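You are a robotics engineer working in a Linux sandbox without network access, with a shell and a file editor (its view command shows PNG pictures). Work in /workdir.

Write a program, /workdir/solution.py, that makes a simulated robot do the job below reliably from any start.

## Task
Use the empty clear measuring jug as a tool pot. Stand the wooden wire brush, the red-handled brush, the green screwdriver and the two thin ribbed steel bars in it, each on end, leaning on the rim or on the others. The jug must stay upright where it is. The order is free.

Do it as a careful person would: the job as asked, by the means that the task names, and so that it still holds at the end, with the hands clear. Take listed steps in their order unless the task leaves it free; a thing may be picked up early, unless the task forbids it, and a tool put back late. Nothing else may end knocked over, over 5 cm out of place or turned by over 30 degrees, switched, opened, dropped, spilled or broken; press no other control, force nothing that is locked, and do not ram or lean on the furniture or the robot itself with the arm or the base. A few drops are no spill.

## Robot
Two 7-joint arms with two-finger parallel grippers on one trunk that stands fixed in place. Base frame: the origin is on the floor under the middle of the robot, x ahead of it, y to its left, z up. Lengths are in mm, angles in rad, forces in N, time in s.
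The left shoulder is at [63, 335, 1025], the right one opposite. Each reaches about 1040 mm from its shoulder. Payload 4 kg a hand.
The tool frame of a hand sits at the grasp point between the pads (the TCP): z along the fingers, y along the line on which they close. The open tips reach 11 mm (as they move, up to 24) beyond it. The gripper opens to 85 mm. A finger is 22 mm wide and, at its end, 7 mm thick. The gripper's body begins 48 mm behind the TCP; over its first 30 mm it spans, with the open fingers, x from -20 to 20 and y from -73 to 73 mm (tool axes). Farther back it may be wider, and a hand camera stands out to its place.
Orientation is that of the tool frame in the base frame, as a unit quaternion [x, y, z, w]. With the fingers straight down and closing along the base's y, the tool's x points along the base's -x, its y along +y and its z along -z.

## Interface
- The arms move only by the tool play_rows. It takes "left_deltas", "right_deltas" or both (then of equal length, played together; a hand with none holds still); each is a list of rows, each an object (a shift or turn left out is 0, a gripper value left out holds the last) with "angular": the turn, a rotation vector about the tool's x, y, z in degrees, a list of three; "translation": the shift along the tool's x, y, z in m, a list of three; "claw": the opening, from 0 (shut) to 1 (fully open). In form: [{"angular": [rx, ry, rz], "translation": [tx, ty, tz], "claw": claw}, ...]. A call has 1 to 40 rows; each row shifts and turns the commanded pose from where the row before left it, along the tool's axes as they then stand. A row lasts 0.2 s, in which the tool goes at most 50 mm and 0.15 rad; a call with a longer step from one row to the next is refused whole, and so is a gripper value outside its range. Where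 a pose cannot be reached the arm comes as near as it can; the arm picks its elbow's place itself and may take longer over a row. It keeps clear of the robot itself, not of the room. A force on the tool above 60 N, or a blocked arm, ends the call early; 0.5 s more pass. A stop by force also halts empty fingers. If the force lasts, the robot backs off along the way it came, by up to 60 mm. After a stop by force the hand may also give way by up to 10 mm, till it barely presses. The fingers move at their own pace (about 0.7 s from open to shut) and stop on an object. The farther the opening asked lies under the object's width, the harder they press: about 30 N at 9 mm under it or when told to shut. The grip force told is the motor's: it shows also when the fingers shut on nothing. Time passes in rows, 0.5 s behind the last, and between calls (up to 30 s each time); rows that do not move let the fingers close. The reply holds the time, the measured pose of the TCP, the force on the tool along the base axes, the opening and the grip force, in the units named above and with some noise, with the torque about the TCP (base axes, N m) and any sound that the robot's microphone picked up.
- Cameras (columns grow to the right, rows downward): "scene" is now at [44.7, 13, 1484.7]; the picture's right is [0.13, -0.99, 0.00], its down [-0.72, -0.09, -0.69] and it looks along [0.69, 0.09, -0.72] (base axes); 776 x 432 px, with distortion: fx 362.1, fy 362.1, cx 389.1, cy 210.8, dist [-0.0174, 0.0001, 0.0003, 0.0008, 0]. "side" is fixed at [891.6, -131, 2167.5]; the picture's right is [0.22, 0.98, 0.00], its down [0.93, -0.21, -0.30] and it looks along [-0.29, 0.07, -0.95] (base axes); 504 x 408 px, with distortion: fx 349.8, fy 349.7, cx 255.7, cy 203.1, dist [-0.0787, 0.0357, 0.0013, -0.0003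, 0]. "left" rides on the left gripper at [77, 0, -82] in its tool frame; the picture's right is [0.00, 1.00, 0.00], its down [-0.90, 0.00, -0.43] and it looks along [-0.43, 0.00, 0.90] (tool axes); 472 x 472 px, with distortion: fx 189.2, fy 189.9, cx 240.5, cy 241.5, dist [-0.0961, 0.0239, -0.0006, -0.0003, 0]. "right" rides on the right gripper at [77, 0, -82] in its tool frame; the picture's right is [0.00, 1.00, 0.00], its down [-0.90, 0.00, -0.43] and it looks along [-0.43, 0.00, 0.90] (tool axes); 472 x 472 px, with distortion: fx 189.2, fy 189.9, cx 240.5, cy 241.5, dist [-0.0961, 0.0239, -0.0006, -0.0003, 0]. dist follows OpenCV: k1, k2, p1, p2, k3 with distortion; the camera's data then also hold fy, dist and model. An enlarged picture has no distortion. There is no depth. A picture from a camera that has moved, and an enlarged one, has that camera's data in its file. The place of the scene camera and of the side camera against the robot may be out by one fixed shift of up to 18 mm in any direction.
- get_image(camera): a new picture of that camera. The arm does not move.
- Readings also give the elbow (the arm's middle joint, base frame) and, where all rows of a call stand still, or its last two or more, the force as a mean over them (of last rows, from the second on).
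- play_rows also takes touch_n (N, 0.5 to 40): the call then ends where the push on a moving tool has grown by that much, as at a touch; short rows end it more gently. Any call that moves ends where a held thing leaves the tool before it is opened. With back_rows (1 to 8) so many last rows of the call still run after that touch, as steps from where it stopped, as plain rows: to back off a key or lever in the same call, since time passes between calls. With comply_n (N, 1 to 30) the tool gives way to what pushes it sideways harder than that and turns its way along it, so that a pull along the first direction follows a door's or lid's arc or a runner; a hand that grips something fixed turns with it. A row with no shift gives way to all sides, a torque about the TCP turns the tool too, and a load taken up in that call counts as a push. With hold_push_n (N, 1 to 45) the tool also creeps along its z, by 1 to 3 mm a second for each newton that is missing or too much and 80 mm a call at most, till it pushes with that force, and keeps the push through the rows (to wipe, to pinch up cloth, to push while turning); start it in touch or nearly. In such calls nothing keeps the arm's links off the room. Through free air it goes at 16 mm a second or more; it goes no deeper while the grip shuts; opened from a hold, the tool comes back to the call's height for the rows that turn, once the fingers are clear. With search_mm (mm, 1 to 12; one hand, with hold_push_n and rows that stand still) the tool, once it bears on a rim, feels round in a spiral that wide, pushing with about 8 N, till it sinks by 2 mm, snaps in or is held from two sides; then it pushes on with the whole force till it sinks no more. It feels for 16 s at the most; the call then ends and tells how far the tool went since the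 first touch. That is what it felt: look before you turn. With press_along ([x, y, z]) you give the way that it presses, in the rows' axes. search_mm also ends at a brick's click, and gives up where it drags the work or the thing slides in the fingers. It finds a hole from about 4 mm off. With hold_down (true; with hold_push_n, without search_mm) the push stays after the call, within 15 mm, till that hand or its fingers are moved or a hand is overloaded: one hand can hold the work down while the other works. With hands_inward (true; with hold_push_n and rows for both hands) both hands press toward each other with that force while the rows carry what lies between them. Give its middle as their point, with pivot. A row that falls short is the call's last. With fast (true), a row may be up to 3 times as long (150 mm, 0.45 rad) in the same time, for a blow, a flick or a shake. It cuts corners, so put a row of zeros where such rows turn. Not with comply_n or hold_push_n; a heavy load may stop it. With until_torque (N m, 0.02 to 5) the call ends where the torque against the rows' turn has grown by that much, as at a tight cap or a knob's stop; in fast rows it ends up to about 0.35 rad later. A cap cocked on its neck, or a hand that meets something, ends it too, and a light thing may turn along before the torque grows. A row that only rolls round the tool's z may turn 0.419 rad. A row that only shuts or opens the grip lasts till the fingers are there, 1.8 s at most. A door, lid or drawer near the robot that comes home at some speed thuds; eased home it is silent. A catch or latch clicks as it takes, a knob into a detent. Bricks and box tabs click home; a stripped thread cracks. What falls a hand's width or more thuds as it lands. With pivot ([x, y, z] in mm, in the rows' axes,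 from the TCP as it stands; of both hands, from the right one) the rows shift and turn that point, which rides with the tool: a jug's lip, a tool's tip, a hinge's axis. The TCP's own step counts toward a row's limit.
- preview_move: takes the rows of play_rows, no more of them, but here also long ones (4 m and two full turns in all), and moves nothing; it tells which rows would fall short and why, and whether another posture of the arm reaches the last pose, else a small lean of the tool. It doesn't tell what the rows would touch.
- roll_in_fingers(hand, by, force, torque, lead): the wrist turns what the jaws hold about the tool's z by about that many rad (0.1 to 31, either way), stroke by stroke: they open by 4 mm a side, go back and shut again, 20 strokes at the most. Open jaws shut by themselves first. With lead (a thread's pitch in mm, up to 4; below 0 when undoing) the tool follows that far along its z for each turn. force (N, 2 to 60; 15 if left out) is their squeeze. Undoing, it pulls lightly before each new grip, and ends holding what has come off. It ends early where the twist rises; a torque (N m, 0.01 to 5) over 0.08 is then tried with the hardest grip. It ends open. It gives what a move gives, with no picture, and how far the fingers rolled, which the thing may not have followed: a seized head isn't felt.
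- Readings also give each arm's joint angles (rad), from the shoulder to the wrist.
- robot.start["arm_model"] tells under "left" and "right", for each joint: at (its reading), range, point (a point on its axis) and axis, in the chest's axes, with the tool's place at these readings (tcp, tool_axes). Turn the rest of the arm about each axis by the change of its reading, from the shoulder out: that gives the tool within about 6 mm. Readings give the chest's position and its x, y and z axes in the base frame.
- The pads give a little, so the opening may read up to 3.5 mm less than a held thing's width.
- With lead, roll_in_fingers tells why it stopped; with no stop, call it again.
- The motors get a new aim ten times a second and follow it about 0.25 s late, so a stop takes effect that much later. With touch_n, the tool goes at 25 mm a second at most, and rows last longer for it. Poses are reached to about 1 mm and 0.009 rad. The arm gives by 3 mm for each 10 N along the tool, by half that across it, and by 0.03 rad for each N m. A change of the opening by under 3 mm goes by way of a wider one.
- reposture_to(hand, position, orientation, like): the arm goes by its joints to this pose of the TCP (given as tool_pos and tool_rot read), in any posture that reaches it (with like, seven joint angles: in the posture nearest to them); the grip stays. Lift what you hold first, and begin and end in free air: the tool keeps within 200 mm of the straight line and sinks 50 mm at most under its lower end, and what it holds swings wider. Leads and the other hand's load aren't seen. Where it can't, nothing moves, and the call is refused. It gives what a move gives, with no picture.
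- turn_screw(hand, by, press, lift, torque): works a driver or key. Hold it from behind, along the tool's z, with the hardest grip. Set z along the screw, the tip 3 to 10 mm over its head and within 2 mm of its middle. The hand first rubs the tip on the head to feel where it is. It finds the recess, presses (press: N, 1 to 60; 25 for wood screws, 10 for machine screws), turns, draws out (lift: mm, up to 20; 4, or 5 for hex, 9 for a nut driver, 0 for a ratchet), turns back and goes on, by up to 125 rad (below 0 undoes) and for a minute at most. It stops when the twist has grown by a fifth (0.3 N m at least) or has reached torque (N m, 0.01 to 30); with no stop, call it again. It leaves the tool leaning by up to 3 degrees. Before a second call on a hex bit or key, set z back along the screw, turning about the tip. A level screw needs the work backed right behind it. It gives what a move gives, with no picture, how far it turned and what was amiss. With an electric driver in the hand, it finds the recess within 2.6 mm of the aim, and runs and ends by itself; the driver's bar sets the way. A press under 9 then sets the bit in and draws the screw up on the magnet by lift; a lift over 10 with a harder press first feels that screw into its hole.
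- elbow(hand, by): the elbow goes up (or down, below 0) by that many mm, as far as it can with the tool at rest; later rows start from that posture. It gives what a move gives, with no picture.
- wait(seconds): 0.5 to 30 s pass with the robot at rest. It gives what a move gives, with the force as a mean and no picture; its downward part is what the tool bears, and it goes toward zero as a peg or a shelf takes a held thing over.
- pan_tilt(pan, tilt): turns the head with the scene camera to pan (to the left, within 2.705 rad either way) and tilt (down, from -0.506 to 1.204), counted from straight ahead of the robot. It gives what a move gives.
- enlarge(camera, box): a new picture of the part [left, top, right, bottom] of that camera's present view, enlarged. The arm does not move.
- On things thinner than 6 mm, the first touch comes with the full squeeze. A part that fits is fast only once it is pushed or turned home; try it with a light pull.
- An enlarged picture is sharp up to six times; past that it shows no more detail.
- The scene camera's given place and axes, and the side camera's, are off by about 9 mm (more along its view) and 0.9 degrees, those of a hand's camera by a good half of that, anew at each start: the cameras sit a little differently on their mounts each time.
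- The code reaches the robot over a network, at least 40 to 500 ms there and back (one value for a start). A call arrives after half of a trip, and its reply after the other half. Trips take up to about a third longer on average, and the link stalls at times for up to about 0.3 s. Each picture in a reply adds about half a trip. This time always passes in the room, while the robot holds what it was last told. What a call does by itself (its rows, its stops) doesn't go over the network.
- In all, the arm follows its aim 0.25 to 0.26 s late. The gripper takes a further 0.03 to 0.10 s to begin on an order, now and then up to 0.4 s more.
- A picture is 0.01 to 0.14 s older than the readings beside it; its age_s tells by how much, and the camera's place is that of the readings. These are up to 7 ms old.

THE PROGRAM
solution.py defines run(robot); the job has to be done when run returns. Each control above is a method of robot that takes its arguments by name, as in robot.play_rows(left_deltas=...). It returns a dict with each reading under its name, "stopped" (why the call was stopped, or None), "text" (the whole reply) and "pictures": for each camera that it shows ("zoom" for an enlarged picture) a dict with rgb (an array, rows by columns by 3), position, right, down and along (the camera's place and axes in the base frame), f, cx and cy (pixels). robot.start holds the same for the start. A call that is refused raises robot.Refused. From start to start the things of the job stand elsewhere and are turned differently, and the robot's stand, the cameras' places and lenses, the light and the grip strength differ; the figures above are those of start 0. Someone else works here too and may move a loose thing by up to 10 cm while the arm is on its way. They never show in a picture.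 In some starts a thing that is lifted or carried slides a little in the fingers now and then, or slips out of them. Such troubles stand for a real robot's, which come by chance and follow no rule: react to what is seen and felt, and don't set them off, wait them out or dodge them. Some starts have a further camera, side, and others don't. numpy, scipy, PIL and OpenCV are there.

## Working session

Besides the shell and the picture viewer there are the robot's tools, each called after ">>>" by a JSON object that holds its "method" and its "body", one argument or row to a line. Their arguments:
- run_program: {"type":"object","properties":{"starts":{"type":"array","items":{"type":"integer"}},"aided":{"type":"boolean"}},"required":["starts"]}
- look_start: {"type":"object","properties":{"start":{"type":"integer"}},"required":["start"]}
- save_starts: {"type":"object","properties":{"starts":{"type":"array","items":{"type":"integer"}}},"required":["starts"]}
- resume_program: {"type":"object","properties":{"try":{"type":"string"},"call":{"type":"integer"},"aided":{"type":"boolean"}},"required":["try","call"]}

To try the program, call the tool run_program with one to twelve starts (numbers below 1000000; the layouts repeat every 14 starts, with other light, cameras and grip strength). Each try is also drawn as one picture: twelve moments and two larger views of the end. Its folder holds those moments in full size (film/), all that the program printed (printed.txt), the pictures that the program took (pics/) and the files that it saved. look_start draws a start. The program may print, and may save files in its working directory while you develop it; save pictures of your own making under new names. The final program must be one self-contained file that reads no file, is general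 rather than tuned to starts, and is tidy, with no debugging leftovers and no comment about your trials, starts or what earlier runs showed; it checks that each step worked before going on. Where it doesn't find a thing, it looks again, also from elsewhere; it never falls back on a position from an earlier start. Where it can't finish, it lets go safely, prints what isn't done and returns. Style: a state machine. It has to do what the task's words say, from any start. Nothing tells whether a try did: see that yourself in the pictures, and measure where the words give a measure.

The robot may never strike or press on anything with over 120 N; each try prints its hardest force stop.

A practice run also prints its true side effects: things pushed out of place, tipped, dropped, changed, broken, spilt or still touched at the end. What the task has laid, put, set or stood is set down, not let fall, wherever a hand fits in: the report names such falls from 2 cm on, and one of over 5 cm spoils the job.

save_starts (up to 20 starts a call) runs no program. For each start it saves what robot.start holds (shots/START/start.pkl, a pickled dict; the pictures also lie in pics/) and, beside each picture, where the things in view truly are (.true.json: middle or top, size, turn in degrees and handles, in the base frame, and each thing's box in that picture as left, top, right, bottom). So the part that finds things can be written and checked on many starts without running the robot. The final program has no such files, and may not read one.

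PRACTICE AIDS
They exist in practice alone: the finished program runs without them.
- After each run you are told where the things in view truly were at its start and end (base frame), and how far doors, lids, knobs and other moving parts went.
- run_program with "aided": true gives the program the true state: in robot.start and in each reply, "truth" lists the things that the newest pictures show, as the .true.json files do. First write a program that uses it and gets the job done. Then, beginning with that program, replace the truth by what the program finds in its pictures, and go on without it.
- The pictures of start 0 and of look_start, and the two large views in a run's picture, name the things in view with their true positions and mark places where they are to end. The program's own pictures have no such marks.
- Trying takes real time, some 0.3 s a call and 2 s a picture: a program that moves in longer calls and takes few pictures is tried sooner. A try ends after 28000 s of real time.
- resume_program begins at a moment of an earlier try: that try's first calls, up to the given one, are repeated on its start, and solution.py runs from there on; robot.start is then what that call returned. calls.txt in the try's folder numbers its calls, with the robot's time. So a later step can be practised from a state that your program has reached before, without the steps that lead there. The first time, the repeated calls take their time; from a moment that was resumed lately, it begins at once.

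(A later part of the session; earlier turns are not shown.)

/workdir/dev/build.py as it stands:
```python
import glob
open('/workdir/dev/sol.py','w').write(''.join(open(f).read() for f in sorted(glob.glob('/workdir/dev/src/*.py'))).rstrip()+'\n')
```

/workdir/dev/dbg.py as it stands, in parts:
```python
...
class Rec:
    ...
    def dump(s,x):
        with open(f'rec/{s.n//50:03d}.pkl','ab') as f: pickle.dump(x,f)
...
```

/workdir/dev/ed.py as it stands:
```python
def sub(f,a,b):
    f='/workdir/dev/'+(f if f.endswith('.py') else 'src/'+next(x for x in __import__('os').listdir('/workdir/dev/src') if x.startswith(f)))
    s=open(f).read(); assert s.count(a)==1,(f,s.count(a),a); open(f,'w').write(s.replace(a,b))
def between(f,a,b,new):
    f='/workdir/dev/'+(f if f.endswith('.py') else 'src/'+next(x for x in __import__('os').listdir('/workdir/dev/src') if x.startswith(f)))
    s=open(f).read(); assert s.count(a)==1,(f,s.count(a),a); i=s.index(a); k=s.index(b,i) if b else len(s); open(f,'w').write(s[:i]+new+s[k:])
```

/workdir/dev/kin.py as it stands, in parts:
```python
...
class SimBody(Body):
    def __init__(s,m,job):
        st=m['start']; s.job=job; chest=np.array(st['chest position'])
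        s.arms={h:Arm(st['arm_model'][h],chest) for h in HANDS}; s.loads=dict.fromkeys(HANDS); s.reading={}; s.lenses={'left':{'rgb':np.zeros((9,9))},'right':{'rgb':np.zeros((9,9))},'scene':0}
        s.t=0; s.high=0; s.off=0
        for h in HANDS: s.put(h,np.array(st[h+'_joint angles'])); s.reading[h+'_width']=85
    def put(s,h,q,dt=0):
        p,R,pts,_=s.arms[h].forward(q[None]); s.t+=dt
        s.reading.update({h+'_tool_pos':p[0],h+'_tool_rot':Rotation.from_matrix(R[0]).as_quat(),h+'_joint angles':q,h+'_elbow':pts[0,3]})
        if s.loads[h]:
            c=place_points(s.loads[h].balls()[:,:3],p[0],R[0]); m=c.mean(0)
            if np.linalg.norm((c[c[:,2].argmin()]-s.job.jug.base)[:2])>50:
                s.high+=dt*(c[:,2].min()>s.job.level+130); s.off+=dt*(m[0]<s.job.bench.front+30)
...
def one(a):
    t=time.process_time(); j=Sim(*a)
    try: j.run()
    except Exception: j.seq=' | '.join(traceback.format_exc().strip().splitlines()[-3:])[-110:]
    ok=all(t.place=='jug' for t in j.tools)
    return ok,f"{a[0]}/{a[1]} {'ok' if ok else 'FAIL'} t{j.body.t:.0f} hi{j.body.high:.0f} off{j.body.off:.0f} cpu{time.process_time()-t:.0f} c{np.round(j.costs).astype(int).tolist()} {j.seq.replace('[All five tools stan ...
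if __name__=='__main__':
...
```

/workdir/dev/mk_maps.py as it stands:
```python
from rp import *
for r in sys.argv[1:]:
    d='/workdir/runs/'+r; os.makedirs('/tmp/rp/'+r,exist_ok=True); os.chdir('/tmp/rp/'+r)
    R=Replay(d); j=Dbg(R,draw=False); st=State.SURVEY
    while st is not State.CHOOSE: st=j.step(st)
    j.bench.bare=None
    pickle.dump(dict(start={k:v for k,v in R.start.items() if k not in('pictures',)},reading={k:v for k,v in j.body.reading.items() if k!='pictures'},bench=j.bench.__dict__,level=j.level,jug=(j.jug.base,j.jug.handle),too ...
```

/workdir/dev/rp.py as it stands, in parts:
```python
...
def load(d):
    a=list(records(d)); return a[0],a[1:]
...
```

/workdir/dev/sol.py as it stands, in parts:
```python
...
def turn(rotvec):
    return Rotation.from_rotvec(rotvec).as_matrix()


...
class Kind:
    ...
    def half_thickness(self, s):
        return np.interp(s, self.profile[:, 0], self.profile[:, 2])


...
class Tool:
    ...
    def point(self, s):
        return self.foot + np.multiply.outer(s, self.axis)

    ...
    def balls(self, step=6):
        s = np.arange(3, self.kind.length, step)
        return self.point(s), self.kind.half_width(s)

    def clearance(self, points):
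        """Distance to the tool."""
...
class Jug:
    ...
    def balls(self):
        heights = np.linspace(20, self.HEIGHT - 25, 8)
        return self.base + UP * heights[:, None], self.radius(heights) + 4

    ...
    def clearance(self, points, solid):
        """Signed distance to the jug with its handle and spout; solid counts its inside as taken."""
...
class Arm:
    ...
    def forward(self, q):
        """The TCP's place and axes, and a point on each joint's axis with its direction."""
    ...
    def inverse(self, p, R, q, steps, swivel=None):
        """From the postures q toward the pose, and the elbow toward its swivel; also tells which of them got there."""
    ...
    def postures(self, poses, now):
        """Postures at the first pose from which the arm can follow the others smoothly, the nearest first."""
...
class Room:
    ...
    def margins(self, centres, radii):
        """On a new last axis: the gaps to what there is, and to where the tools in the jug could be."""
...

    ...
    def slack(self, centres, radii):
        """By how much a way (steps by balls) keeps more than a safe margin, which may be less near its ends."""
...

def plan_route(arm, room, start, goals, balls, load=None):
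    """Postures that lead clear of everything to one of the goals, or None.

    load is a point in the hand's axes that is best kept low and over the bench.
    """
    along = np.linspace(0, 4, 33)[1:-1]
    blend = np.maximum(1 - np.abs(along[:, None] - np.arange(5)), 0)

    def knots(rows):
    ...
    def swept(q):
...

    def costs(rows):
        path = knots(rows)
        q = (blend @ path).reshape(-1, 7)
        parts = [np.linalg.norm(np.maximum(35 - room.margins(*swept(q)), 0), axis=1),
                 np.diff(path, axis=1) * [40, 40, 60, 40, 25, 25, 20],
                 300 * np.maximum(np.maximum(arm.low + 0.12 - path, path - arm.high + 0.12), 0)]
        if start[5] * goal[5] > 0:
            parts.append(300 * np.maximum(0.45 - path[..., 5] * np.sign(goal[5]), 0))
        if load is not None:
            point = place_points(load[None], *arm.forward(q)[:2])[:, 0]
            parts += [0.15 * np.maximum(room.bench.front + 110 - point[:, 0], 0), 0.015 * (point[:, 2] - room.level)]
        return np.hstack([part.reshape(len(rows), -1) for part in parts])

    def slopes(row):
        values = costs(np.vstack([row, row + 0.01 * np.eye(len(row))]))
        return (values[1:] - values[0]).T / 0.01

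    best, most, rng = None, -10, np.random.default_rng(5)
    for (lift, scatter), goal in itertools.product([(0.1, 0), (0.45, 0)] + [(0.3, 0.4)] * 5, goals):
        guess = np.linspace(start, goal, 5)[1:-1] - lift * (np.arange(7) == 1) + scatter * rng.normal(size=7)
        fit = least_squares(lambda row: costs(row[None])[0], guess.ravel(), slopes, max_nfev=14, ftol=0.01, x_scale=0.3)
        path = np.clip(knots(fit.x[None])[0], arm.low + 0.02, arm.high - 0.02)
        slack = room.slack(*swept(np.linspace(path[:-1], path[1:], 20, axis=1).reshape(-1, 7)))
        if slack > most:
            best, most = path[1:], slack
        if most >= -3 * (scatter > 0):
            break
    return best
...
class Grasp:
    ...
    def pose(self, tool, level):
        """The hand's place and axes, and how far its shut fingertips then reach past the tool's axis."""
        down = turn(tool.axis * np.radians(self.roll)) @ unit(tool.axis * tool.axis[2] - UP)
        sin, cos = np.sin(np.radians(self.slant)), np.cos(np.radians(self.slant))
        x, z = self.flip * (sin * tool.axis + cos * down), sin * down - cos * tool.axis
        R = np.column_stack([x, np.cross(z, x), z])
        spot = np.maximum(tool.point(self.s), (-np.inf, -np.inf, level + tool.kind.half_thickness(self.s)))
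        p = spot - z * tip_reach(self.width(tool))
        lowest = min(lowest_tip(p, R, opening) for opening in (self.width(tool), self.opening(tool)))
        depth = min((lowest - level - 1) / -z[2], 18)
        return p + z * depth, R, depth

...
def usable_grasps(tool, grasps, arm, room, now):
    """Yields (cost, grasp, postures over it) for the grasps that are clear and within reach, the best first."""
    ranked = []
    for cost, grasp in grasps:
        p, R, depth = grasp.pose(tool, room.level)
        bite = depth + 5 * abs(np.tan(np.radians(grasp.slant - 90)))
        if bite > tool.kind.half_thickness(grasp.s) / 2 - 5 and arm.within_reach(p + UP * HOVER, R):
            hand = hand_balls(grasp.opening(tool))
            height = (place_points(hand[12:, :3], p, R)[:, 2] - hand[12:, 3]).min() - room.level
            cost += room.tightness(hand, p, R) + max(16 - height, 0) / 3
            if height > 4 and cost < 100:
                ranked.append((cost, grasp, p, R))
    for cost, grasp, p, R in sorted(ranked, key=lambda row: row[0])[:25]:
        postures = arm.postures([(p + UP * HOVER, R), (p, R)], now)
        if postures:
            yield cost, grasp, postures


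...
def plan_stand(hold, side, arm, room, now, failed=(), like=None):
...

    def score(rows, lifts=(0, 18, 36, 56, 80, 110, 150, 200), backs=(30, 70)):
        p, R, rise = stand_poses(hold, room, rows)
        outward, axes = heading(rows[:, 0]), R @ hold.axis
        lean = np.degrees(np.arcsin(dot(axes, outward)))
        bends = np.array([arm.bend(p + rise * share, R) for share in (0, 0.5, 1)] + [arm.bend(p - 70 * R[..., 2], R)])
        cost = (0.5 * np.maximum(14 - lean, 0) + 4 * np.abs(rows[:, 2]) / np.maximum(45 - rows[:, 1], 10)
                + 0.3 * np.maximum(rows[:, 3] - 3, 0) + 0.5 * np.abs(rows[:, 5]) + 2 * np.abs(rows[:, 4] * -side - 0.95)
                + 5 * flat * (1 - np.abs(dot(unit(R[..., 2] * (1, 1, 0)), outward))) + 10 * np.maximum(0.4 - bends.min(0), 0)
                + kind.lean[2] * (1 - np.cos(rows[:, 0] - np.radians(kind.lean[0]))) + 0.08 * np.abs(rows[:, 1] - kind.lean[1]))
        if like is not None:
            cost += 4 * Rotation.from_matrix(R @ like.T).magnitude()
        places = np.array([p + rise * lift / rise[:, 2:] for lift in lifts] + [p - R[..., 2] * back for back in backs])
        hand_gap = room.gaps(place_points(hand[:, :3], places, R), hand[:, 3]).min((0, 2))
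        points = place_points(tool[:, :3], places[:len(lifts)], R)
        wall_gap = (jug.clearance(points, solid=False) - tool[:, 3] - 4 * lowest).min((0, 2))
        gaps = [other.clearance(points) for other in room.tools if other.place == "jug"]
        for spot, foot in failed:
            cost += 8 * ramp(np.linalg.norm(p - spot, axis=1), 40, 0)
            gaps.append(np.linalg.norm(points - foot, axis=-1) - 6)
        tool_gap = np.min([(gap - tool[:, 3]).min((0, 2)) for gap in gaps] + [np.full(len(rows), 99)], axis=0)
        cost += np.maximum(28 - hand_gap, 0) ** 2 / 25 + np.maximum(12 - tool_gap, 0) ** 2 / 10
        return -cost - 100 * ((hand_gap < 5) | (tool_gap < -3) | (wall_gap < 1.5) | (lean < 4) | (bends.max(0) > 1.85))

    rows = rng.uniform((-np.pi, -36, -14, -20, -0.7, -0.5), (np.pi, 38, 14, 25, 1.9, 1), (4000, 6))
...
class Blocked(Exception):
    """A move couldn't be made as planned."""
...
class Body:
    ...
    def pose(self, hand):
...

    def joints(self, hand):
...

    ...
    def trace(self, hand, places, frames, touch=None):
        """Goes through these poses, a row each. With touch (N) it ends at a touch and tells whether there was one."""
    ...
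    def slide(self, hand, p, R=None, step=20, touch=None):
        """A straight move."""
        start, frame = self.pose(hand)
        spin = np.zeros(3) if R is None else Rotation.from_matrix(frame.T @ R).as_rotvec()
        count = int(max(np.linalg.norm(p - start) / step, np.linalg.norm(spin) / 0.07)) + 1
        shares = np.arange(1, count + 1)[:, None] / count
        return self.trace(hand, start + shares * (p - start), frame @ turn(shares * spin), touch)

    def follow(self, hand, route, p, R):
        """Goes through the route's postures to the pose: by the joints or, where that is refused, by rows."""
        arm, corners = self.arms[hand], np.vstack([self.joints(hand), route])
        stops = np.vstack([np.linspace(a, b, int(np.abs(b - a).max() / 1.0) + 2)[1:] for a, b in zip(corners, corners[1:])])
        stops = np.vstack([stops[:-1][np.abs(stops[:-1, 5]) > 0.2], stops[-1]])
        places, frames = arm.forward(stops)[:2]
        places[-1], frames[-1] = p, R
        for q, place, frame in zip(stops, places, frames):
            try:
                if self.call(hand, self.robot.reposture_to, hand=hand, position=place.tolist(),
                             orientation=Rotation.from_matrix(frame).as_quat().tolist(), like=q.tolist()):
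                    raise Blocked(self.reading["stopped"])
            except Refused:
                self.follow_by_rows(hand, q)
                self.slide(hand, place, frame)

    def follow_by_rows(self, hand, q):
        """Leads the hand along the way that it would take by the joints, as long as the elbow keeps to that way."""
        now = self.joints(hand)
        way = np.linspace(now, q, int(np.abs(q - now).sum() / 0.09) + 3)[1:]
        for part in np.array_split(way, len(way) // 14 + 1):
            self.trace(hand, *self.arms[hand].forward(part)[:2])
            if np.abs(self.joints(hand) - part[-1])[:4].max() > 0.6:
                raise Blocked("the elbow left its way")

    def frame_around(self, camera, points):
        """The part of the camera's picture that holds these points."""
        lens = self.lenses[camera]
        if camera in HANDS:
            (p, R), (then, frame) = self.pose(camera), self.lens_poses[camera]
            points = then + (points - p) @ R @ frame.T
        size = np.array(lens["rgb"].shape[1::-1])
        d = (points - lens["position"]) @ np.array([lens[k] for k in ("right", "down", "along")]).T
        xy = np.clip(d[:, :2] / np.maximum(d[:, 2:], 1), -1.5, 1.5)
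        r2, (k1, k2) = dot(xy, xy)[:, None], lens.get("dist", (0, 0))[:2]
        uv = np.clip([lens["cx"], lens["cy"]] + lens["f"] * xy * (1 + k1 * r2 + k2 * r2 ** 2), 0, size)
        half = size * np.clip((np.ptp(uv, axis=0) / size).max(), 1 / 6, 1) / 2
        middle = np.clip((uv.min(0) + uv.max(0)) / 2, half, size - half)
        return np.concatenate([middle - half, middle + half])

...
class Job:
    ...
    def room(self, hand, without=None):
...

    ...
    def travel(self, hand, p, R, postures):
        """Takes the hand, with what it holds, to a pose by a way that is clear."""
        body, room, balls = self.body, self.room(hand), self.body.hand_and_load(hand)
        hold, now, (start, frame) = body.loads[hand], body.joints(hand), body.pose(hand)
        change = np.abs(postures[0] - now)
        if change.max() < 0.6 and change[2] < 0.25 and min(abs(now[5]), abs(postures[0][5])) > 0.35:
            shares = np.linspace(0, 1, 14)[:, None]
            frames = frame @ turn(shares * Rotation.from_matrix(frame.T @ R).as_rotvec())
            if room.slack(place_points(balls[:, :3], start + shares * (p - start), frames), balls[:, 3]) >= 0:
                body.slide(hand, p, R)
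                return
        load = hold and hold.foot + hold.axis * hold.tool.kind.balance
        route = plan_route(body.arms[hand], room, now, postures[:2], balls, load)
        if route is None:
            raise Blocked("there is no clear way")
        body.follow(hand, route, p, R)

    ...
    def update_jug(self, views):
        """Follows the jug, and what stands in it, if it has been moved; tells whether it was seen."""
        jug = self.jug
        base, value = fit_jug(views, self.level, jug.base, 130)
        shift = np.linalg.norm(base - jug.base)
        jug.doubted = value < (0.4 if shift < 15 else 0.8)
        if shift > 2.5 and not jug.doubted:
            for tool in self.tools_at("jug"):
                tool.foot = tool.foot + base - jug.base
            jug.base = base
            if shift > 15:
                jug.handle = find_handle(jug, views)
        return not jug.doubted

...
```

View /workdir/pics/a.png

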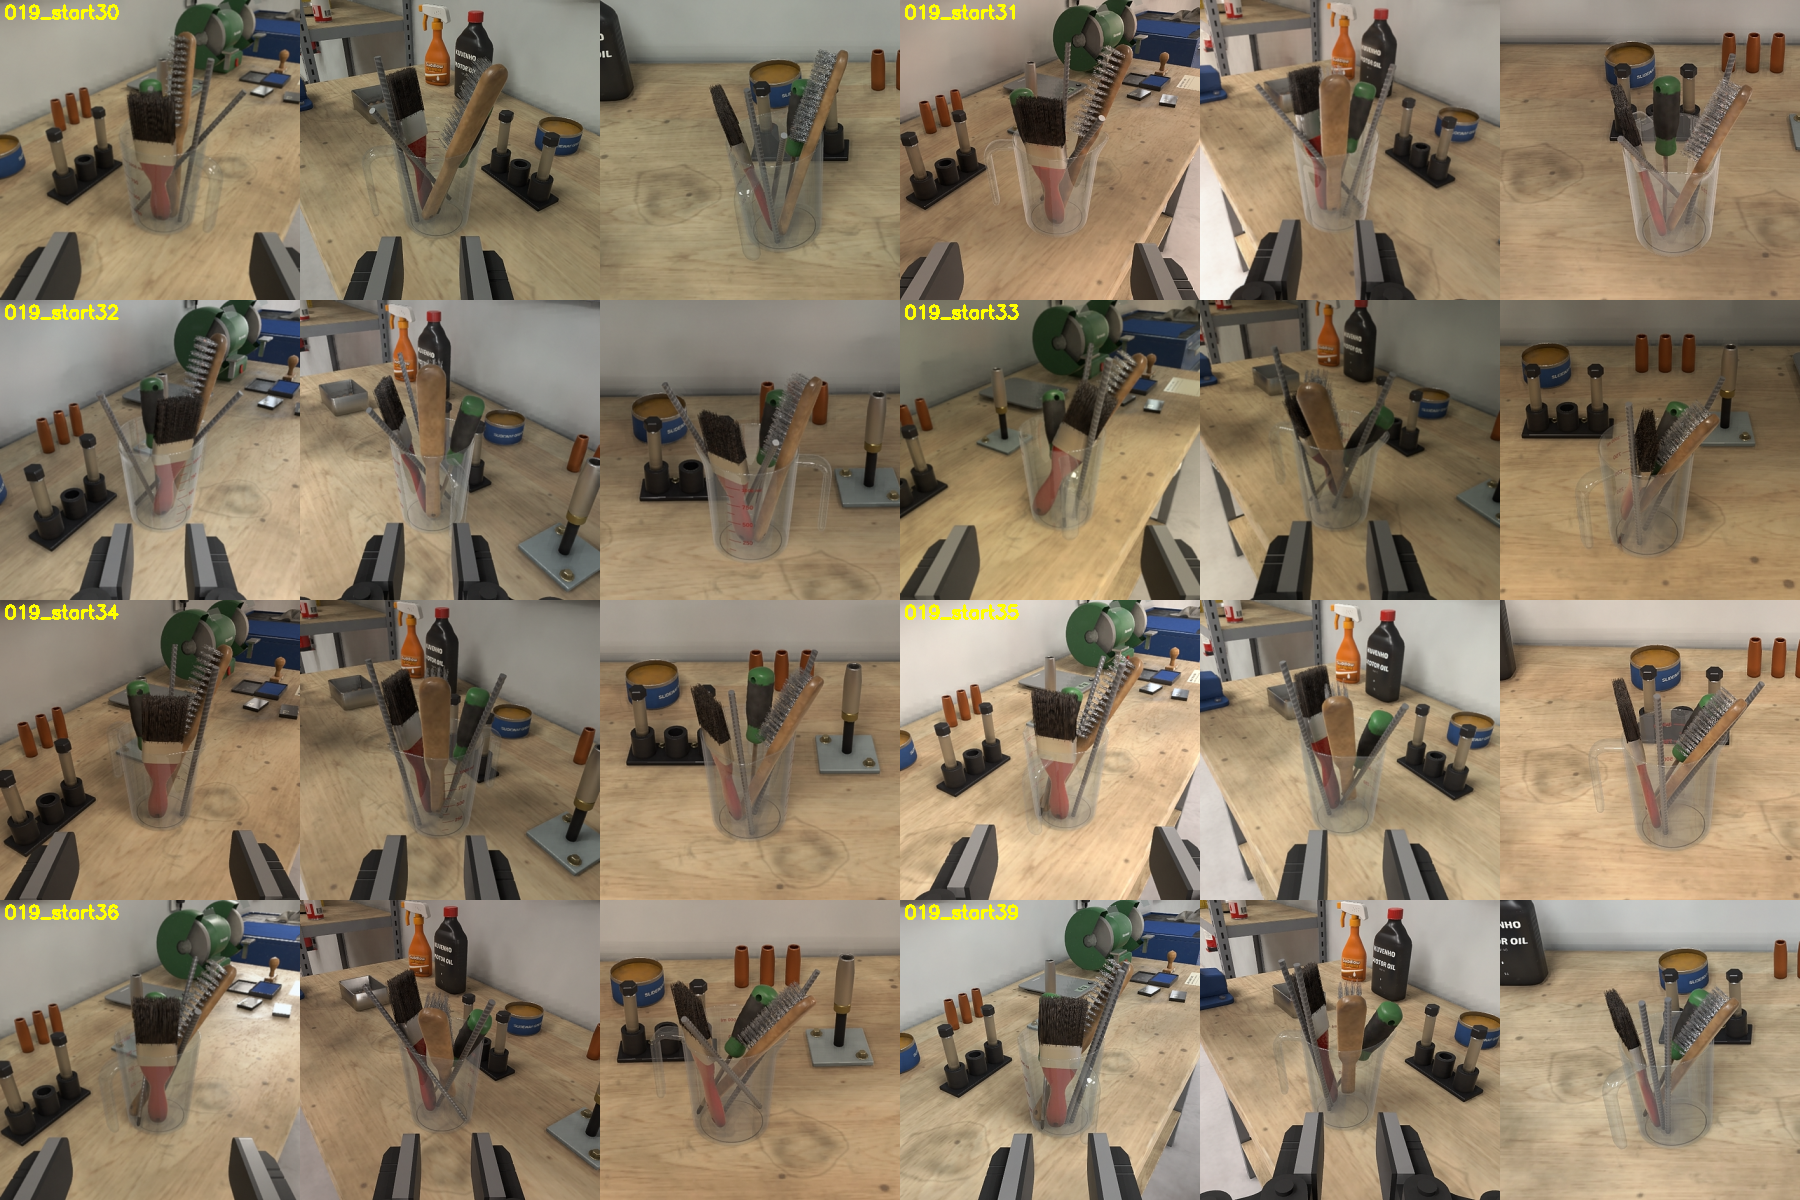

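```bash
cd /workdir/dev; L=../runs/019_start33/log.txt; grep -n "couldn't\|REACH" $L | cut -c1-130 | head -6; grep -B5 "couldn't" $L | cut -c1-120; n=$(grep -n "didn't reach" $L | cut -d: -f1); tail -n +$((n-14)) $L | grep -v '^  lying' | cut -c1-140 | grep -v 'play\(1[0-9]\|2\) .*q\[.*\]$' | head -90
```

```text
36:== REACH t88.4 cpu28 right steel bar Grasp(s=125, slant=79, roll=0, flip=1, spare=30) direct=False
62:== REACH t128.1 cpu32 right steel bar Grasp(s=125, slant=90, roll=-14, flip=1, spare=30) direct=False
76:!! The steel bar couldn't be gripped there.
82:== REACH t146.1 cpu34 right steel bar Grasp(s=147, slant=90, roll=-14, flip=1, spare=30) direct=False
96:!! The steel bar couldn't be gripped there.
106:== REACH t172.2 cpu36 left green screwdriver Grasp(s=135, slant=113, roll=0, flip=1, spare=30) direct=False
   68 play12 t140.2 r p[ 700.1 -128.6  927.8] F1.6 w37.6 q[ 0.1  1.  -0.3  0.8 -0.   1.4  2.9] STOP stopped in row 11 (r
   69 play2 t141.2 r p[ 700.8 -129.   929.2] F0.9 w37.6 q[ 0.1  1.  -0.3  0.8 -0.   1.4  2.9]
  straddles True steel share0.94 exp0.97 fit0.99 lat1 along1
   71 play1 t142.6 r p[ 701.2 -129.   929.9] F2.7 w0.1 q[ 0.1  1.  -0.3  0.8 -0.   1.4  2.9]
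   72 play1 t143.7 r p[ 700.9 -128.9  928.5] F0.7 w36.9 q[ 0.1  1.  -0.3  0.8 -0.   1.4  2.9]
!! The steel bar couldn't be gripped there.
--
   82 play13 t158.1 r p[ 679.2 -125.8  927.8] F1.0 w36.9 q[ 0.1  0.9 -0.3  0.9  0.   1.3  2.9] STOP stopped in row 12 (r
   83 play2 t159.0 r p[ 679.2 -125.9  929. ] F0.8 w36.9 q[ 0.1  0.9 -0.3  0.9  0.   1.3  2.9]
  straddles True steel share1.00 exp0.96 fit0.99 lat-0 along-1
   85 play1 t160.4 r p[ 679.3 -125.9  930.1] F2.2 w0.2 q[ 0.1  0.9 -0.3  0.9  0.   1.3  2.9]
   86 play1 t161.6 r p[ 679.2 -126.   928.8] F1.0 w36.6 q[ 0.1  0.9 -0.3  0.9  0.   1.3  2.9]
!! The steel bar couldn't be gripped there.
   343 repo t620.5 r p[ 711.3 -343.3 1336.3] F1.5 w7.3 q[ 0.5  0.8  0.1  1.  -1.4 -1.7  1.1] dq0.02
   344 repo t622.8 r p[ 561.2    5.4 1411.6] F1.8 w7.3 q[ 1.1  0.5 -0.   1.1 -1.4 -1.6  1.4] dq0.03
  plan c14.9 foot[-31.5   9.6] 7@-177 az-26 pit-7 q[ 1.1  0.5 -0.   1.1 -1.5 -1.6  1.5]
== LOWER t622.8 cpu78
  hold steel:hand foot[-54.5   5.6 286.4] 9@179 err[  2.6  -0.8 -11.5] z[1198.0, 1447.0] seen 68 32 42
  hold s 219->230 slant 89.9->88.9 same=False
  jug True val0.43 shift[-2.4  0.8] err[-4.1  1.4] yaw124.0 z[900.0, 1045.0]
  plan c12.4 foot[-29.8  14.4] 8@-176 az-26 pit-6 q[ 1.1  0.5 -0.   1.  -1.5 -1.6  1.5]
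   350 play40 t634.8 r p[ 566.4   10.5 1304. ] F1.2 w7.3 q[ 1.1  0.6 -0.   1.3 -1.5 -1.6  1.2]
   351 play40 t638.8 r p[ 570.9    9.9 1259.3] F1.2 w7.3 q[ 1.1  0.6 -0.   1.4 -1.5 -1.6  1. ] STOP stopped in row 17 (right hand): the forc
  hold steel:hand foot[-33.2   6.  148.7] 12@174 err[ 6.3 -4.4  2.5] z[1045.0, 1294.0] seen 84 51 44
  hold s 230->219 slant 88.9->84.5 same=False
!! The steel bar didn't reach the jug's floor.
   355 play29 t645.9 r p[ 554.9   10.  1423.2] F1.2 w7.3 q[ 1.1  0.5 -0.   1.  -1.5 -1.6  1.5]
== CARRY t645.9 cpu80
   356 repo t650.3 r p[ 722.2 -334.1 1310.2] F1.2 w7.3 q[ 0.5  0.8  0.   1.  -1.5 -1.6  1.2] dq0.01
   357 repo t652.7 r p[ 627.7 -744.1 1189.2] F0.5 w7.3 q[-0.1  1.   0.1  0.9 -1.5 -1.6  0.8] dq0.01
   358 repo t654.2 r p[ 623.6 -637.  1141. ] F1.5 w7.3 q[ 0.   0.9  0.1  1.2 -1.7 -1.7  0.7] dq0.00
   359 repo t656.4 r p[ 620.4 -594.8 1187.2] F1.1 w7.3 q[ 0.1  0.7  0.   1.4 -1.6 -1.6  0.7] dq0.03
   360 repo t659.0 r p[ 617.3 -165.2 1247. ] F1.2 w7.3 q[ 0.8  0.4 -0.   1.8 -1.3 -1.4  0.8] dq0.01
  hold steel:hand foot[  12.9 -164.3  136.2] 12@-180 err[ 8.9 -4.6  3.1] z[1032.0, 1281.0] seen 82 68 00
  hold s 219->219 slant 84.5->83.1 same=False
  jug True val0.56 shift[ 1.6 -0.8] err[-3.3  1.2] yaw125.0 z[900.0, 1045.0]
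  stand green:jug foot[-21.8  39.    4. ] 32@-52 err[ 1.9 -0.2 -1.3] z[901.0, 1084.0] true37@-52 seen 93 00 09
  stand red-h:jug foot[29.3  4.5  4.1] 23@135 err[ 7.7 23.  -1.4] z[895.0, 1118.0] true23@-159 seen 92 00 44
  stand wire :jug foot[ 9.5 26.9  5.2] 29@-132 err[-19.8   0.8  -6.3] z[903.0, 1153.0] true22@-146 seen 92 00 00
  stand steel:jug foot[ 5.9 32.8  4. ] 32@-92 err[  0.4  11.7 -10.3] z[904.0, 1139.0] seen 91 00 00
   364 repo t667.5 r p[ 869.5 -473.  1210.6] F1.5 w7.3 q[ 0.1  0.7  0.2  1.5 -0.6 -0.9  0.1] dq0.01
   365 repo t671.0 r p[ 988.2 -273.3 1281. ] F1.4 w7.3 q[ 0.1  0.9  0.2  0.9  0.4 -0.5 -0.7] dq0.03
   366 reposture_to REFUSED it found no way there; nothing moved
!! A move was cut short: the elbow left its way
== RECOVER t680.6 cpu86
== CARRY t680.6 cpu86
   370 repo t682.8 r p[ 862.6 -207.7 1173.6] F1.1 w7.3 q[ 0.7  0.8  0.6  1.   0.8  0.6 -1.3] dq0.02
   371 repo t684.5 r p[ 786.8 -227.  1212. ] F1.1 w7.3 q[ 0.7  0.6  0.4  1.2  1.1  0.8 -1.7] dq0.02
   372 repo t686.2 r p[ 722.7 -442.3 1154.9] F1.3 w7.3 q[ 0.5  0.6  0.3  1.5  1.4  1.1 -2. ] dq0.01
   373 repo t688.3 r p[ 616.6 -158.8 1245.9] F1.4 w7.3 q[ 0.8  0.4 -0.   1.8  1.8  1.4 -2.3] dq0.01
  hold steel:hand foot[   9.5 -161.9  134.8] 11@175 err[ 8.1 -4.8  4. ] z[1030.0, 1279.0] seen 82 68 00
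  hold s 219->218 slant 83.1->83.2 same=False
  jug True val0.56 shift[-0.2 -0.9] err[-3.3  1.2] yaw125.0 z[900.0, 1045.0]
  stand green:jug foot[-21.2  39.2   4. ] 32@-53 err[ 1.8  0.4 -0.9] z[901.0, 1084.0] true37@-52 seen 92 00 09
  stand red-h:jug foot[27.9  0.1  4.9] 24@134 err[ 7.  19.9 -0.7] z[895.0, 1118.0] true23@-159 seen 91 00 44
  stand wire :jug foot[10.  26.2  5. ] 29@-133 err[-19.6   0.5  -6.4] z[903.0, 1153.0] true22@-146 seen 92 00 00
  stand steel:jug foot[ 5.9 32.8  4. ] 32@-92 err[  0.4  11.7 -10.3] z[904.0, 1139.0] DOUBTED seen 91 00 00
   377 repo t696.5 r p[ 666.7 -362.4 1151.9] F1.1 w7.3 q[ 0.4  0.3  0.1  1.8  1.4  0.8 -2. ] dq0.02
   378 repo t699.5 r p[ 676.7 -520.1 1175.3] F0.8 w7.3 q[ 0.1  0.2  0.3  1.7  1.1  0.3 -1.6] dq0.04
   379 reposture_to REFUSED it found no way there; nothing moved
!! A move was cut short: the elbow left its way
== RECOVER t709.4 cpu92
== CARRY t709.4 cpu92
   383 reposture_to REFUSED it found no way there; nothing moved
   388 repo t724.9 r p[ 758.1 -437.1 1159.9] F1.7 w7.3 q[ 0.5  0.6  0.4  1.5  1.4  0.9 -2. ] dq0.01
   389 repo t727.1 r p[ 615.6 -160.1 1245.1] F1.3 w7.3 q[ 0.8  0.4 -0.   1.8  1.8  1.4 -2.3] dq0.01
  hold steel:hand foot[  11.3 -161.   135.1] 12@178 err[ 8.2 -4.3  4. ] z[1029.0, 1279.0] seen 82 58 04
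  hold s 218->218 slant 83.2->83.5 same=False
  jug True val0.58 shift[ 0.5 -1. ] err[-3.3  1.2] yaw125.0 z[900.0, 1045.0]
  stand green:jug foot[-21.2  38.    4. ] 32@-52 err[ 1.9 -0.3 -0.6] z[901.0, 1084.0] true37@-52 seen 92 00 09
  stand red-h:jug foot[28.   0.   5.6] 24@134 err[ 6.8 20.  -0.2] z[895.0, 1118.0] true23@-159 seen 91 00 44
  stand wire :jug foot[10.9 25.4  5.1] 29@-133 err[-19.   -0.3  -6.4] z[903.0, 1153.0] true22@-146 seen 92 00 00
  stand steel:jug foot[ 6. 33.  4.] 32@-92 err[  0.4  11.8 -10.4] z[904.0, 1139.0] seen 91 00 00
   393 repo t735.1 r p[ 551.6 -282.9 1120.6] F0.6 w7.3 q[ 0.6  0.2 -0.   1.8  1.1  1.2 -2.2] dq0.04
   394 repo t738.0 r p[ 498.1 -223.8 1085.3] F0.9 w7.3 q[ 0.4  0.1 -0.   1.7  0.3  1.  -2. ] dq0.05
   395 repo t740.9 r p[ 521.3 -140.1 1215.6] F0.8 w7.3 q[ 0.3 -0.1  0.   1.7 -0.4  0.8 -1.8] dq0.04
   396 reposture_to REFUSED it found no way there; nothing moved
   401 repo t755.1 r p[ 831.3 -385.6 1289.8] F2.2 w7.3 q[ 0.1  0.6 -0.   1.5 -0.9 -0.9 -0.7] dq0.02
   402 repo t757.4 r p[ 863.1 -593.2 1281.7] F1.6 w7.3 q[-0.1  0.8 -0.   1.  -1.1 -0.9 -0.2] dq0.03
   403 repo t761.2 r p[ 771.  -222.3 1374.3] F1.7 w7.3 q[ 0.5  0.6 -0.   1.1 -1.3 -1.3  0.6] dq0.01
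   404 repo t764.2 r p[ 532.3   -5.6 1407.7] F0.7 w7.3 q[ 1.1  0.5 -0.   1.1 -1.5 -1.7  1.4] dq0.04
  plan c17.6 foot[-22.4  15.2] 11@-168 az-27 pit-2 q[ 1.2  0.5 -0.   1.1  1.6  1.6 -1.7]
== LOWER t764.2 cpu98
  hold steel:hand foot[-91.9  13.5 286.1] 8@-143 err[ 0.6  0.1 -5.6] z[1192.0, 1441.0] seen 66 36 21
  hold s 218->225 slant 83.5->88.9 same=False
  jug False val0.40 shift[-0.5 -1.1] err[-3.3  1.2] yaw125.0 z[900.0, 1045.0]
== CARRY t764.2 cpu99
== LAY_DOWN t764.2 cpu99
  hold steel:hand foot[-91.7  13.5 286.2] 8@-144 err[ 0.7  0.1 -5.5] z[1192.0, 1441.0] seen 66 35 21
  hold s 225->224 slant 88.9->88.8 same=False
   411 reposture_to REFUSED it found no way there; nothing moved
   416 repo t782.3 r p[1010.5 -448.  1232.2] F2.3 w7.3 q[-0.1  1.  -0.3  0.7 -0.7 -0.6  0.4] dq0.04
   417 repo t788.5 r p[ 733.4   -2.3 1433.7] F1.2 w7.3 q[ 0.4  0.3 -0.1  1.   0.1  0.5 -1.2] dq0.04
   418 repo t791.3 r p[ 669.9 -228.6 1523.3] F2.5 w7.3 q[ 0.2  0.1 -0.   0.9  0.2  0.8 -1.9] dq0.02
   419 repo t794.4 r p[ 671.  -245.1  994.7] F0.9 w7.3 q[ 0.1  0.8  0.   0.8 -0.   1.5 -2.3] dq0.01
   421 play23 t800.5 r p[ 670.7 -245.6  925.8] F0.8 w7.3 q[ 0.1  0.8  0.   1.  -0.   1.3 -2.3] STOP stopped in row 9 (right hand): the force
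   422 play1 t801.5 r p[ 670.7 -245.6  925.7] F1.2 w25.5 q[ 0.1  0.8  0.   1.  -0.   1.3 -2.3]
   423 play9 t803.9 r p[ 670.9 -245.4  995.2] F0.5 w25.5 q[ 0.1  0.8  0.   0.8 -0.   1.5 -2.3]
== CHOOSE t803.9 cpu102
== SEARCH t803.9 cpu102
   424 repo t806.9 r p[ 792.3 -468.9 1045.6] F1.1 w25.5 q[-0.   0.7  0.1  1.1  0.4  0.7 -1.9] dq0.04
   425 repo t812.7 r p[ 732.7 -432.  1152.4] F0.9 w25.5 q[-0.4  0.4  0.   1.7  1.3 -0.8 -1.2] dq0.01
   426 repo t815.6 r p[ 497.8 -281.6 1149.8] F0.9 w25.5 q[-0.7  0.3 -0.   2.   1.8 -1.5 -0.8] dq0.02
```

```bash
cd /workdir/dev; python mk_maps.py 019_start30 2>&1 | tail -1; ls maps; python - <<'E'
from ed import *
# grasp bite
sub('50',"        spot = np.maximum(tool.point(self.s), (-np.inf, -np.inf, level + tool.kind.half_thickness(self.s)))\n",
"        spot, resting = tool.point(self.s), level + tool.kind.half_thickness(self.s)\n        spot[2] = resting if spot[2] < resting + 4 else spot[2]\n")
sub('50',"bite > tool.kind.half_thickness(grasp.s) / 2 - 5 and","bite > max(tool.kind.half_thickness(grasp.s) / 2 - 5, -1.5) and")
# foot's gap to the rim
sub('50',"lifts=(0, 18, 36, 56, 80, 110, 150, 200)","lifts=(0, 18, 36, 56, 80, 108, 136, 165, 200)")
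sub('50',"        wall_gap = (jug.clearance(points, solid=False) - tool[:, 3] - 4 * lowest).min((0, 2))\n",
"""        walls = jug.clearance(points, solid=False) - tool[:, 3]
        wall_gap, foot_gap = walls.min((0, 2)), walls[-4:, :, lowest].min((0, 2))
""")
sub('50',"""        cost += np.maximum(28 - hand_gap, 0) ** 2 / 25 + np.maximum(12 - tool_gap, 0) ** 2 / 10
        return -cost - 100 * ((hand_gap < 5) | (tool_gap < -3) | (wall_gap < 1.5) | (lean < 4) | (bends.max(0) > 1.85))
""","""        cost += (np.maximum(28 - hand_gap, 0) ** 2 / 25 + np.maximum(12 - tool_gap, 0) ** 2 / 10
                 + np.maximum(13 - foot_gap, 0) ** 2 / 6)
        tight = (hand_gap < 5) | (tool_gap < -3) | (wall_gap < 1.5) | (foot_gap < 6)
        return -cost - 100 * (tight | (lean < 4) | (bends.max(0) > 1.85))
""")
sub('70',"jug.doubted = value < (0.4 if shift < 15 else 0.8)","jug.doubted = value < (0.22 if shift < 5 else 0.4 if shift < 15 else 0.8)")
sub('70',"        if shift > 2.5 and not jug.doubted:","        if shift > 2.5 and value > 0.4 and not jug.doubted:")
# routes
sub('50',"""        parts = [np.linalg.norm(np.maximum(35 - room.margins(*swept(q)), 0), axis=1),
""","""        centres, radii = swept(q)
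        pace = np.linalg.norm(np.gradient(centres[:, 0].reshape(len(rows), -1, 3), axis=1), axis=-1).reshape(-1, 1)
        parts = [np.linalg.norm(np.maximum(35 - room.margins(centres, radii), 0), axis=1) * np.sqrt(pace / 20 + 0.1), 0.4 * pace,
""")
sub('50',"""    for (lift, scatter), goal in itertools.product([(0.1, 0), (0.45, 0)] + [(0.3, 0.4)] * 5, goals):
""","""    for goal, (lift, scatter) in itertools.product(goals, [(0.1, 0), (0.45, 0)] + [(0.3, 0.4)] * 4):
""")
sub('50',"def plan_route(arm,",'''def line(start, frame, p, R, step, angle):
    """Places and axes along a straight move, apart by no more than the step and the angle."""
    spin = Rotation.from_matrix(frame.T @ R).as_rotvec()
    count = int(max(np.linalg.norm(p - start) / step, np.linalg.norm(spin) / angle)) + 1
    shares = np.arange(1, count + 1)[:, None] / count
    return start + shares * (p - start), frame @ turn(shares * spin)


def plan_glide(arm, room, start, goal, now, posture, balls):
    """A clear way between two poses, straight or up, across and down, on which the wrist stays bent.

    Returns its places, axes and postures, or None.
    """
    (here, frame), (p, R) = start, goal
    tops = max(here[2], p[2]) + np.array([1, 50, 110])
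    for via in [[]] + [[(np.append(here[:2], top), frame), (np.append(p[:2], top), R)] for top in tops]:
        corners = [start, *via, goal]
        places, frames = map(np.concatenate, zip(*(line(*a, *b, 25, 0.09) for a, b in zip(corners, corners[1:]))))
        guess = np.linspace(now, posture, len(places) + 1)[1:]
        q, reached = arm.inverse(places, frames, guess, 12, guess[:, 2])
        if not reached.all() or np.abs(np.diff([now, *q], axis=0)).max() > 0.25 or min(q[:, 5] * np.sign(now[5])) < 0.45:
            continue
        centres, radii = arm.balls(np.vstack([now, q]), balls)
        if room.slack(centres[:, :-6], radii[:-6]) >= 0:
            return places, frames, q
    return None


def plan_route(arm,''')
between('70',"        hold, now, (start, frame) = body.loads[hand]","        load = hold and","""        hold, now = body.loads[hand], body.joints(hand)
        way = plan_glide(body.arms[hand], room, body.pose(hand), (p, R), now, postures[0], balls)
        if way:
            body.glide(hand, *way)
            if np.abs(body.joints(hand) - postures[0]).max() > 0.35:
                body.follow(hand, postures[:1], p, R)
            return
""")
between('60',"        spin = np.zeros(3) if R is None","    def follow(",'''        return self.trace(hand, *line(start, frame, p, frame if R is None else R, step, 0.07), touch)

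    def glide(self, hand, places, frames, postures):
        """Goes through these poses for as long as the arm keeps near the postures planned for them."""
        for part in np.array_split(np.arange(len(places)), len(places) // 16 + 1):
            self.trace(hand, places[part], frames[part])
            if np.abs(self.joints(hand) - postures[part[-1]])[:4].max() > 0.6:
                raise Blocked("the elbow left its way")

''')
between('60',"                self.follow_by_rows(hand, q)\n","    def frame_around","""                now = self.joints(hand)
                way = np.linspace(now, q, int(np.abs(q - now).sum() / 0.09) + 3)[1:]
                self.glide(hand, *arm.forward(way)[:2], way)
                self.slide(hand, place, frame)

""")
sub('kin.py',"p,R,pts,_=s.arms[h].forward(q[None]); s.t+=dt\n","p,R,pts,_=s.arms[h].forward(q[None]); s.t+=dt\n        if dt: s.len+=np.linalg.norm(p[0]-s.reading[h+'_tool_pos'])/1000; s.flips+=q[5]*s.reading[h+'_joint angles'][5]<0\n")
sub('kin.py',"s.t=0; s.high=0;","s.t=0; s.len=0; s.flips=0; s.high=0;")
sub('kin.py',"hi{j.body.high:.0f}","len{j.body.len:.0f} fl{j.body.flips} hi{j.body.high:.0f}")
E
cp sol.py /tmp/sol_prev.py; python kin.py all 0 > /tmp/k0.txt; python build.py; python kin.py all 0 > /tmp/k1.txt; cut -c1-48 /tmp/k0.txt | paste - <(cut -c1-130 /tmp/k1.txt)
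```

```text
10.pkl
11.pkl
12.pkl
13.pkl
2.pkl
3.pkl
4.pkl
5.pkl
6.pkl
7.pkl
8.pkl
9.pkl
2/0 ok t406 len12 fl1 hi42 off0 cpu16 c[3, 10, 3	2/0 ok t318 len10 fl1 hi29 off0 cpu15 c[3, 10, 5, 1, 2] V lG~D lGcr lRcr rWcr rScr rScr
3/0 ok t409 len17 fl5 hi47 off0 cpu19 c[3, 6, 2,	3/0 FAIL t151 len7 fl0 hi4 off0 cpu7 c[3] V[the elbow left its way]!V[the elbow left its way]!V lGc[the elbow left its way]!cr lRc
4/0 ok t402 len13 fl3 hi33 off0 cpu19 c[3, 2, 3,	4/0 ok t330 len11 fl1 hi29 off0 cpu17 c[3, 2, 3, 12, 10] V[the elbow left its way]!V lGc[the elbow left its way]!cr[the elbow left
5/0 ok t476 len15 fl5 hi34 off11 cpu21 c[3, 2, 3	5/0 ok t371 len12 fl2 hi25 off9 cpu19 c[3, 2, 3, 11, 13] V rS~D rS~D lG~D lGcr lRcr rWcr rScr rScr
6/0 ok t405 len13 fl1 hi33 off0 cpu21 c[3, 2, 8,	6/0 ok t331 len10 fl1 hi30 off0 cpu20 c[3, 2, 8, 2, 9] V lGcr lR~D lRcr rWcr rScr rScr
7/0 ok t381 len12 fl1 hi26 off0 cpu15 c[4, 3, 2,	7/0 ok t332 len10 fl1 hi21 off0 cpu17 c[4, 3, 2, 4, 8] V lGcr lRc[the elbow left its way]!c[the elbow left its way]!c[the elbow le
8/0 ok t425 len14 fl4 hi60 off0 cpu19 c[3, 10, 7	8/0 FAIL t250 len9 fl1 hi5 off0 cpu18 c[3, 10, 13] V[the elbow left its way]!V lGcr lRcr rWcr rS~D rS[the elbow left its way]! rS[
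9/0 ok t509 len17 fl7 hi49 off3 cpu21 c[3, 2, 6,	9/0 ok t431 len14 fl7 hi42 off1 cpu21 c[3, 2, 8, 3, 14] V[the elbow left its way]!V rS~D lGcr lR~D lRc[the elbow left its way]!cr 
10/0 ok t483 len19 fl6 hi35 off7 cpu20 c[3, 2, 7	10/0 FAIL t54 len3 fl0 hi0 off0 cpu0 c[] V[the elbow left its way]!V[the elbow left its way]!V[the elbow left its way]![Not done: 
11/0 ok t470 len16 fl2 hi68 off0 cpu19 c[3, 3, 2	11/0 ok t389 len13 fl2 hi31 off0 cpu19 c[3, 3, 3, 4, 18] V lS~D lG~D rGc[the elbow left its way]!cr lRcr rWcr rScr lScr
12/0 ok t460 len15 fl4 hi46 off3 cpu21 c[3, 6, 6	12/0 FAIL t77 len3 fl0 hi0 off0 cpu8 c[] V lG~D[the elbow left its way]!D[the elbow left its way]!D[the elbow left its way]!D[the 
13/0 ok t511 len20 fl3 hi54 off2 cpu22 c[3, 3, 3	13/0 FAIL t134 len5 fl1 hi7 off0 cpu11 c[] V rS~D lG~D lG[the elbow left its way]! lG[the elbow left its way]! lG[the elbow left i
12 of 12	7 of 12
```

```bash
cd /workdir/dev; cat > t_ik.py <<'E'
import sys,glob,pickle,os
from rp import *
np.set_printoptions(precision=2,suppress=True)
if not os.path.exists('/tmp/rows.pkl'):
    D=[]
    for d in sorted(glob.glob('/workdir/runs/017*')+glob.glob('/workdir/runs/019*')):
        start,calls=load(d); last=start
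        for name,k,r in calls:
            if isinstance(r,str) or 'left_tool_pos' not in r: continue
            if name=='play_rows' and not r['stopped']:
                h='left' if 'left_deltas' in k else 'right'
                q0,q1=np.array(last[h+'_joint angles']),np.array(r[h+'_joint angles'])
                if np.abs(q1-q0).max()>.35: D.append((h,start['arm_model'][h],start['chest position'],q0,q1,k[h+'_deltas']))
            last=r
    pickle.dump(D,open('/tmp/rows.pkl','wb'))
D=pickle.load(open('/tmp/rows.pkl','rb')); out=[]
for h,m,c,q0,q1,rows in D:
    arm=Arm(m,np.array(c)); arm.low-=.13; arm.high+=.13; p,R=(x[0] for x in arm.forward(q0[None])[:2]); q=q0[None]; qs=q0[None]
    for r in rows:
        p=p+R@np.array(r.get('translation',[0,0,0]))*1000; R=R@turn(np.radians(r.get('angular',[0,0,0])))
        q,_=arm.inverse(p,R,q,3); qs,_=arm.inverse(p,R,qs,8,q0[2:3])
    e=lambda a:arm.forward(a.reshape(1,7))[2][0,3]
    out.append((np.abs(q1-q0).max(),np.linalg.norm(e(q)-e(q1)),np.linalg.norm(e(qs)-e(q1)),q0[2],q1[2],q[0,2],q0[5],q1[5],q0[1]))
out=np.array(out); print(len(out),np.percentile(out[:,1],[50,90,100]),np.percentile(out[:,2],[50,90,100]))
print(out[np.argsort(-out[:,0])[:22]])
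E
python t_ik.py
```

```text
135 [ 2.32  5.97 76.96] [  7.78  29.37 114.07]
[[  1.34   8.58  26.86   0.03  -0.21  -0.14   0.59  -0.76   0.42]
 [  1.28   1.94  74.7   -0.54  -0.04  -0.04  -0.83   0.45   0.91]
 [  1.26   2.36  10.5    0.09   0.16   0.18   0.65  -0.62   0.62]
 [  1.13  10.92  11.49   0.02  -1.11   0.3    1.88   2.02   1.06]
 [  1.06   4.75  22.     0.06   0.46   0.39   0.6   -0.46   0.39]
 [  1.05   6.39 107.77  -0.03  -0.72  -0.68   0.63  -0.42   0.52]
 [  0.93   4.79 114.07  -0.18  -1.11  -1.07   0.5    0.26   0.65]
 [  0.87   3.09  12.45  -0.2   -0.29  -0.3   -0.75  -1.62   0.37]
 [  0.76  16.97  28.69   0.18  -0.     0.1   -1.07  -1.84   0.51]
 [  0.74   2.72  42.77  -0.01  -0.29  -0.31   1.36   1.5    0.85]
 [  0.73   3.13   7.28   0.04   0.08   0.1   -0.86  -1.59   0.57]
 [  0.7    0.81   0.81   0.12   0.09   0.13  -1.69  -1.21   0.69]
 [  0.63   1.11  14.71   0.1   -0.01  -0.01   0.37   0.28   0.61]
 [  0.62   1.5   10.87  -0.06  -0.    -0.     1.54   1.64   0.72]
 [  0.61   3.01  34.91   0.02  -0.3   -0.27   0.6    0.3    0.3 ]
 [  0.61  76.96  76.31  -1.11  -1.72  -1.99   0.26   0.67   0.99]
 [  0.61   2.99   7.26  -0.07  -0.14  -0.15   1.26   1.24   0.97]
 [  0.6    4.91   0.71  -0.05  -0.05  -0.09   0.56   0.63   0.38]
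 [  0.6    1.53   5.64   0.19   0.12   0.13   0.33   0.38   0.53]
 [  0.58   0.52   0.75   0.04   0.01   0.01   0.77   0.19  -0.08]
 [  0.57   2.99   7.28  -0.    -0.07  -0.04   1.25   1.31   1.13]
 [  0.57   0.44  20.52   0.01   0.3    0.3   -1.68  -1.62   0.78]]
```

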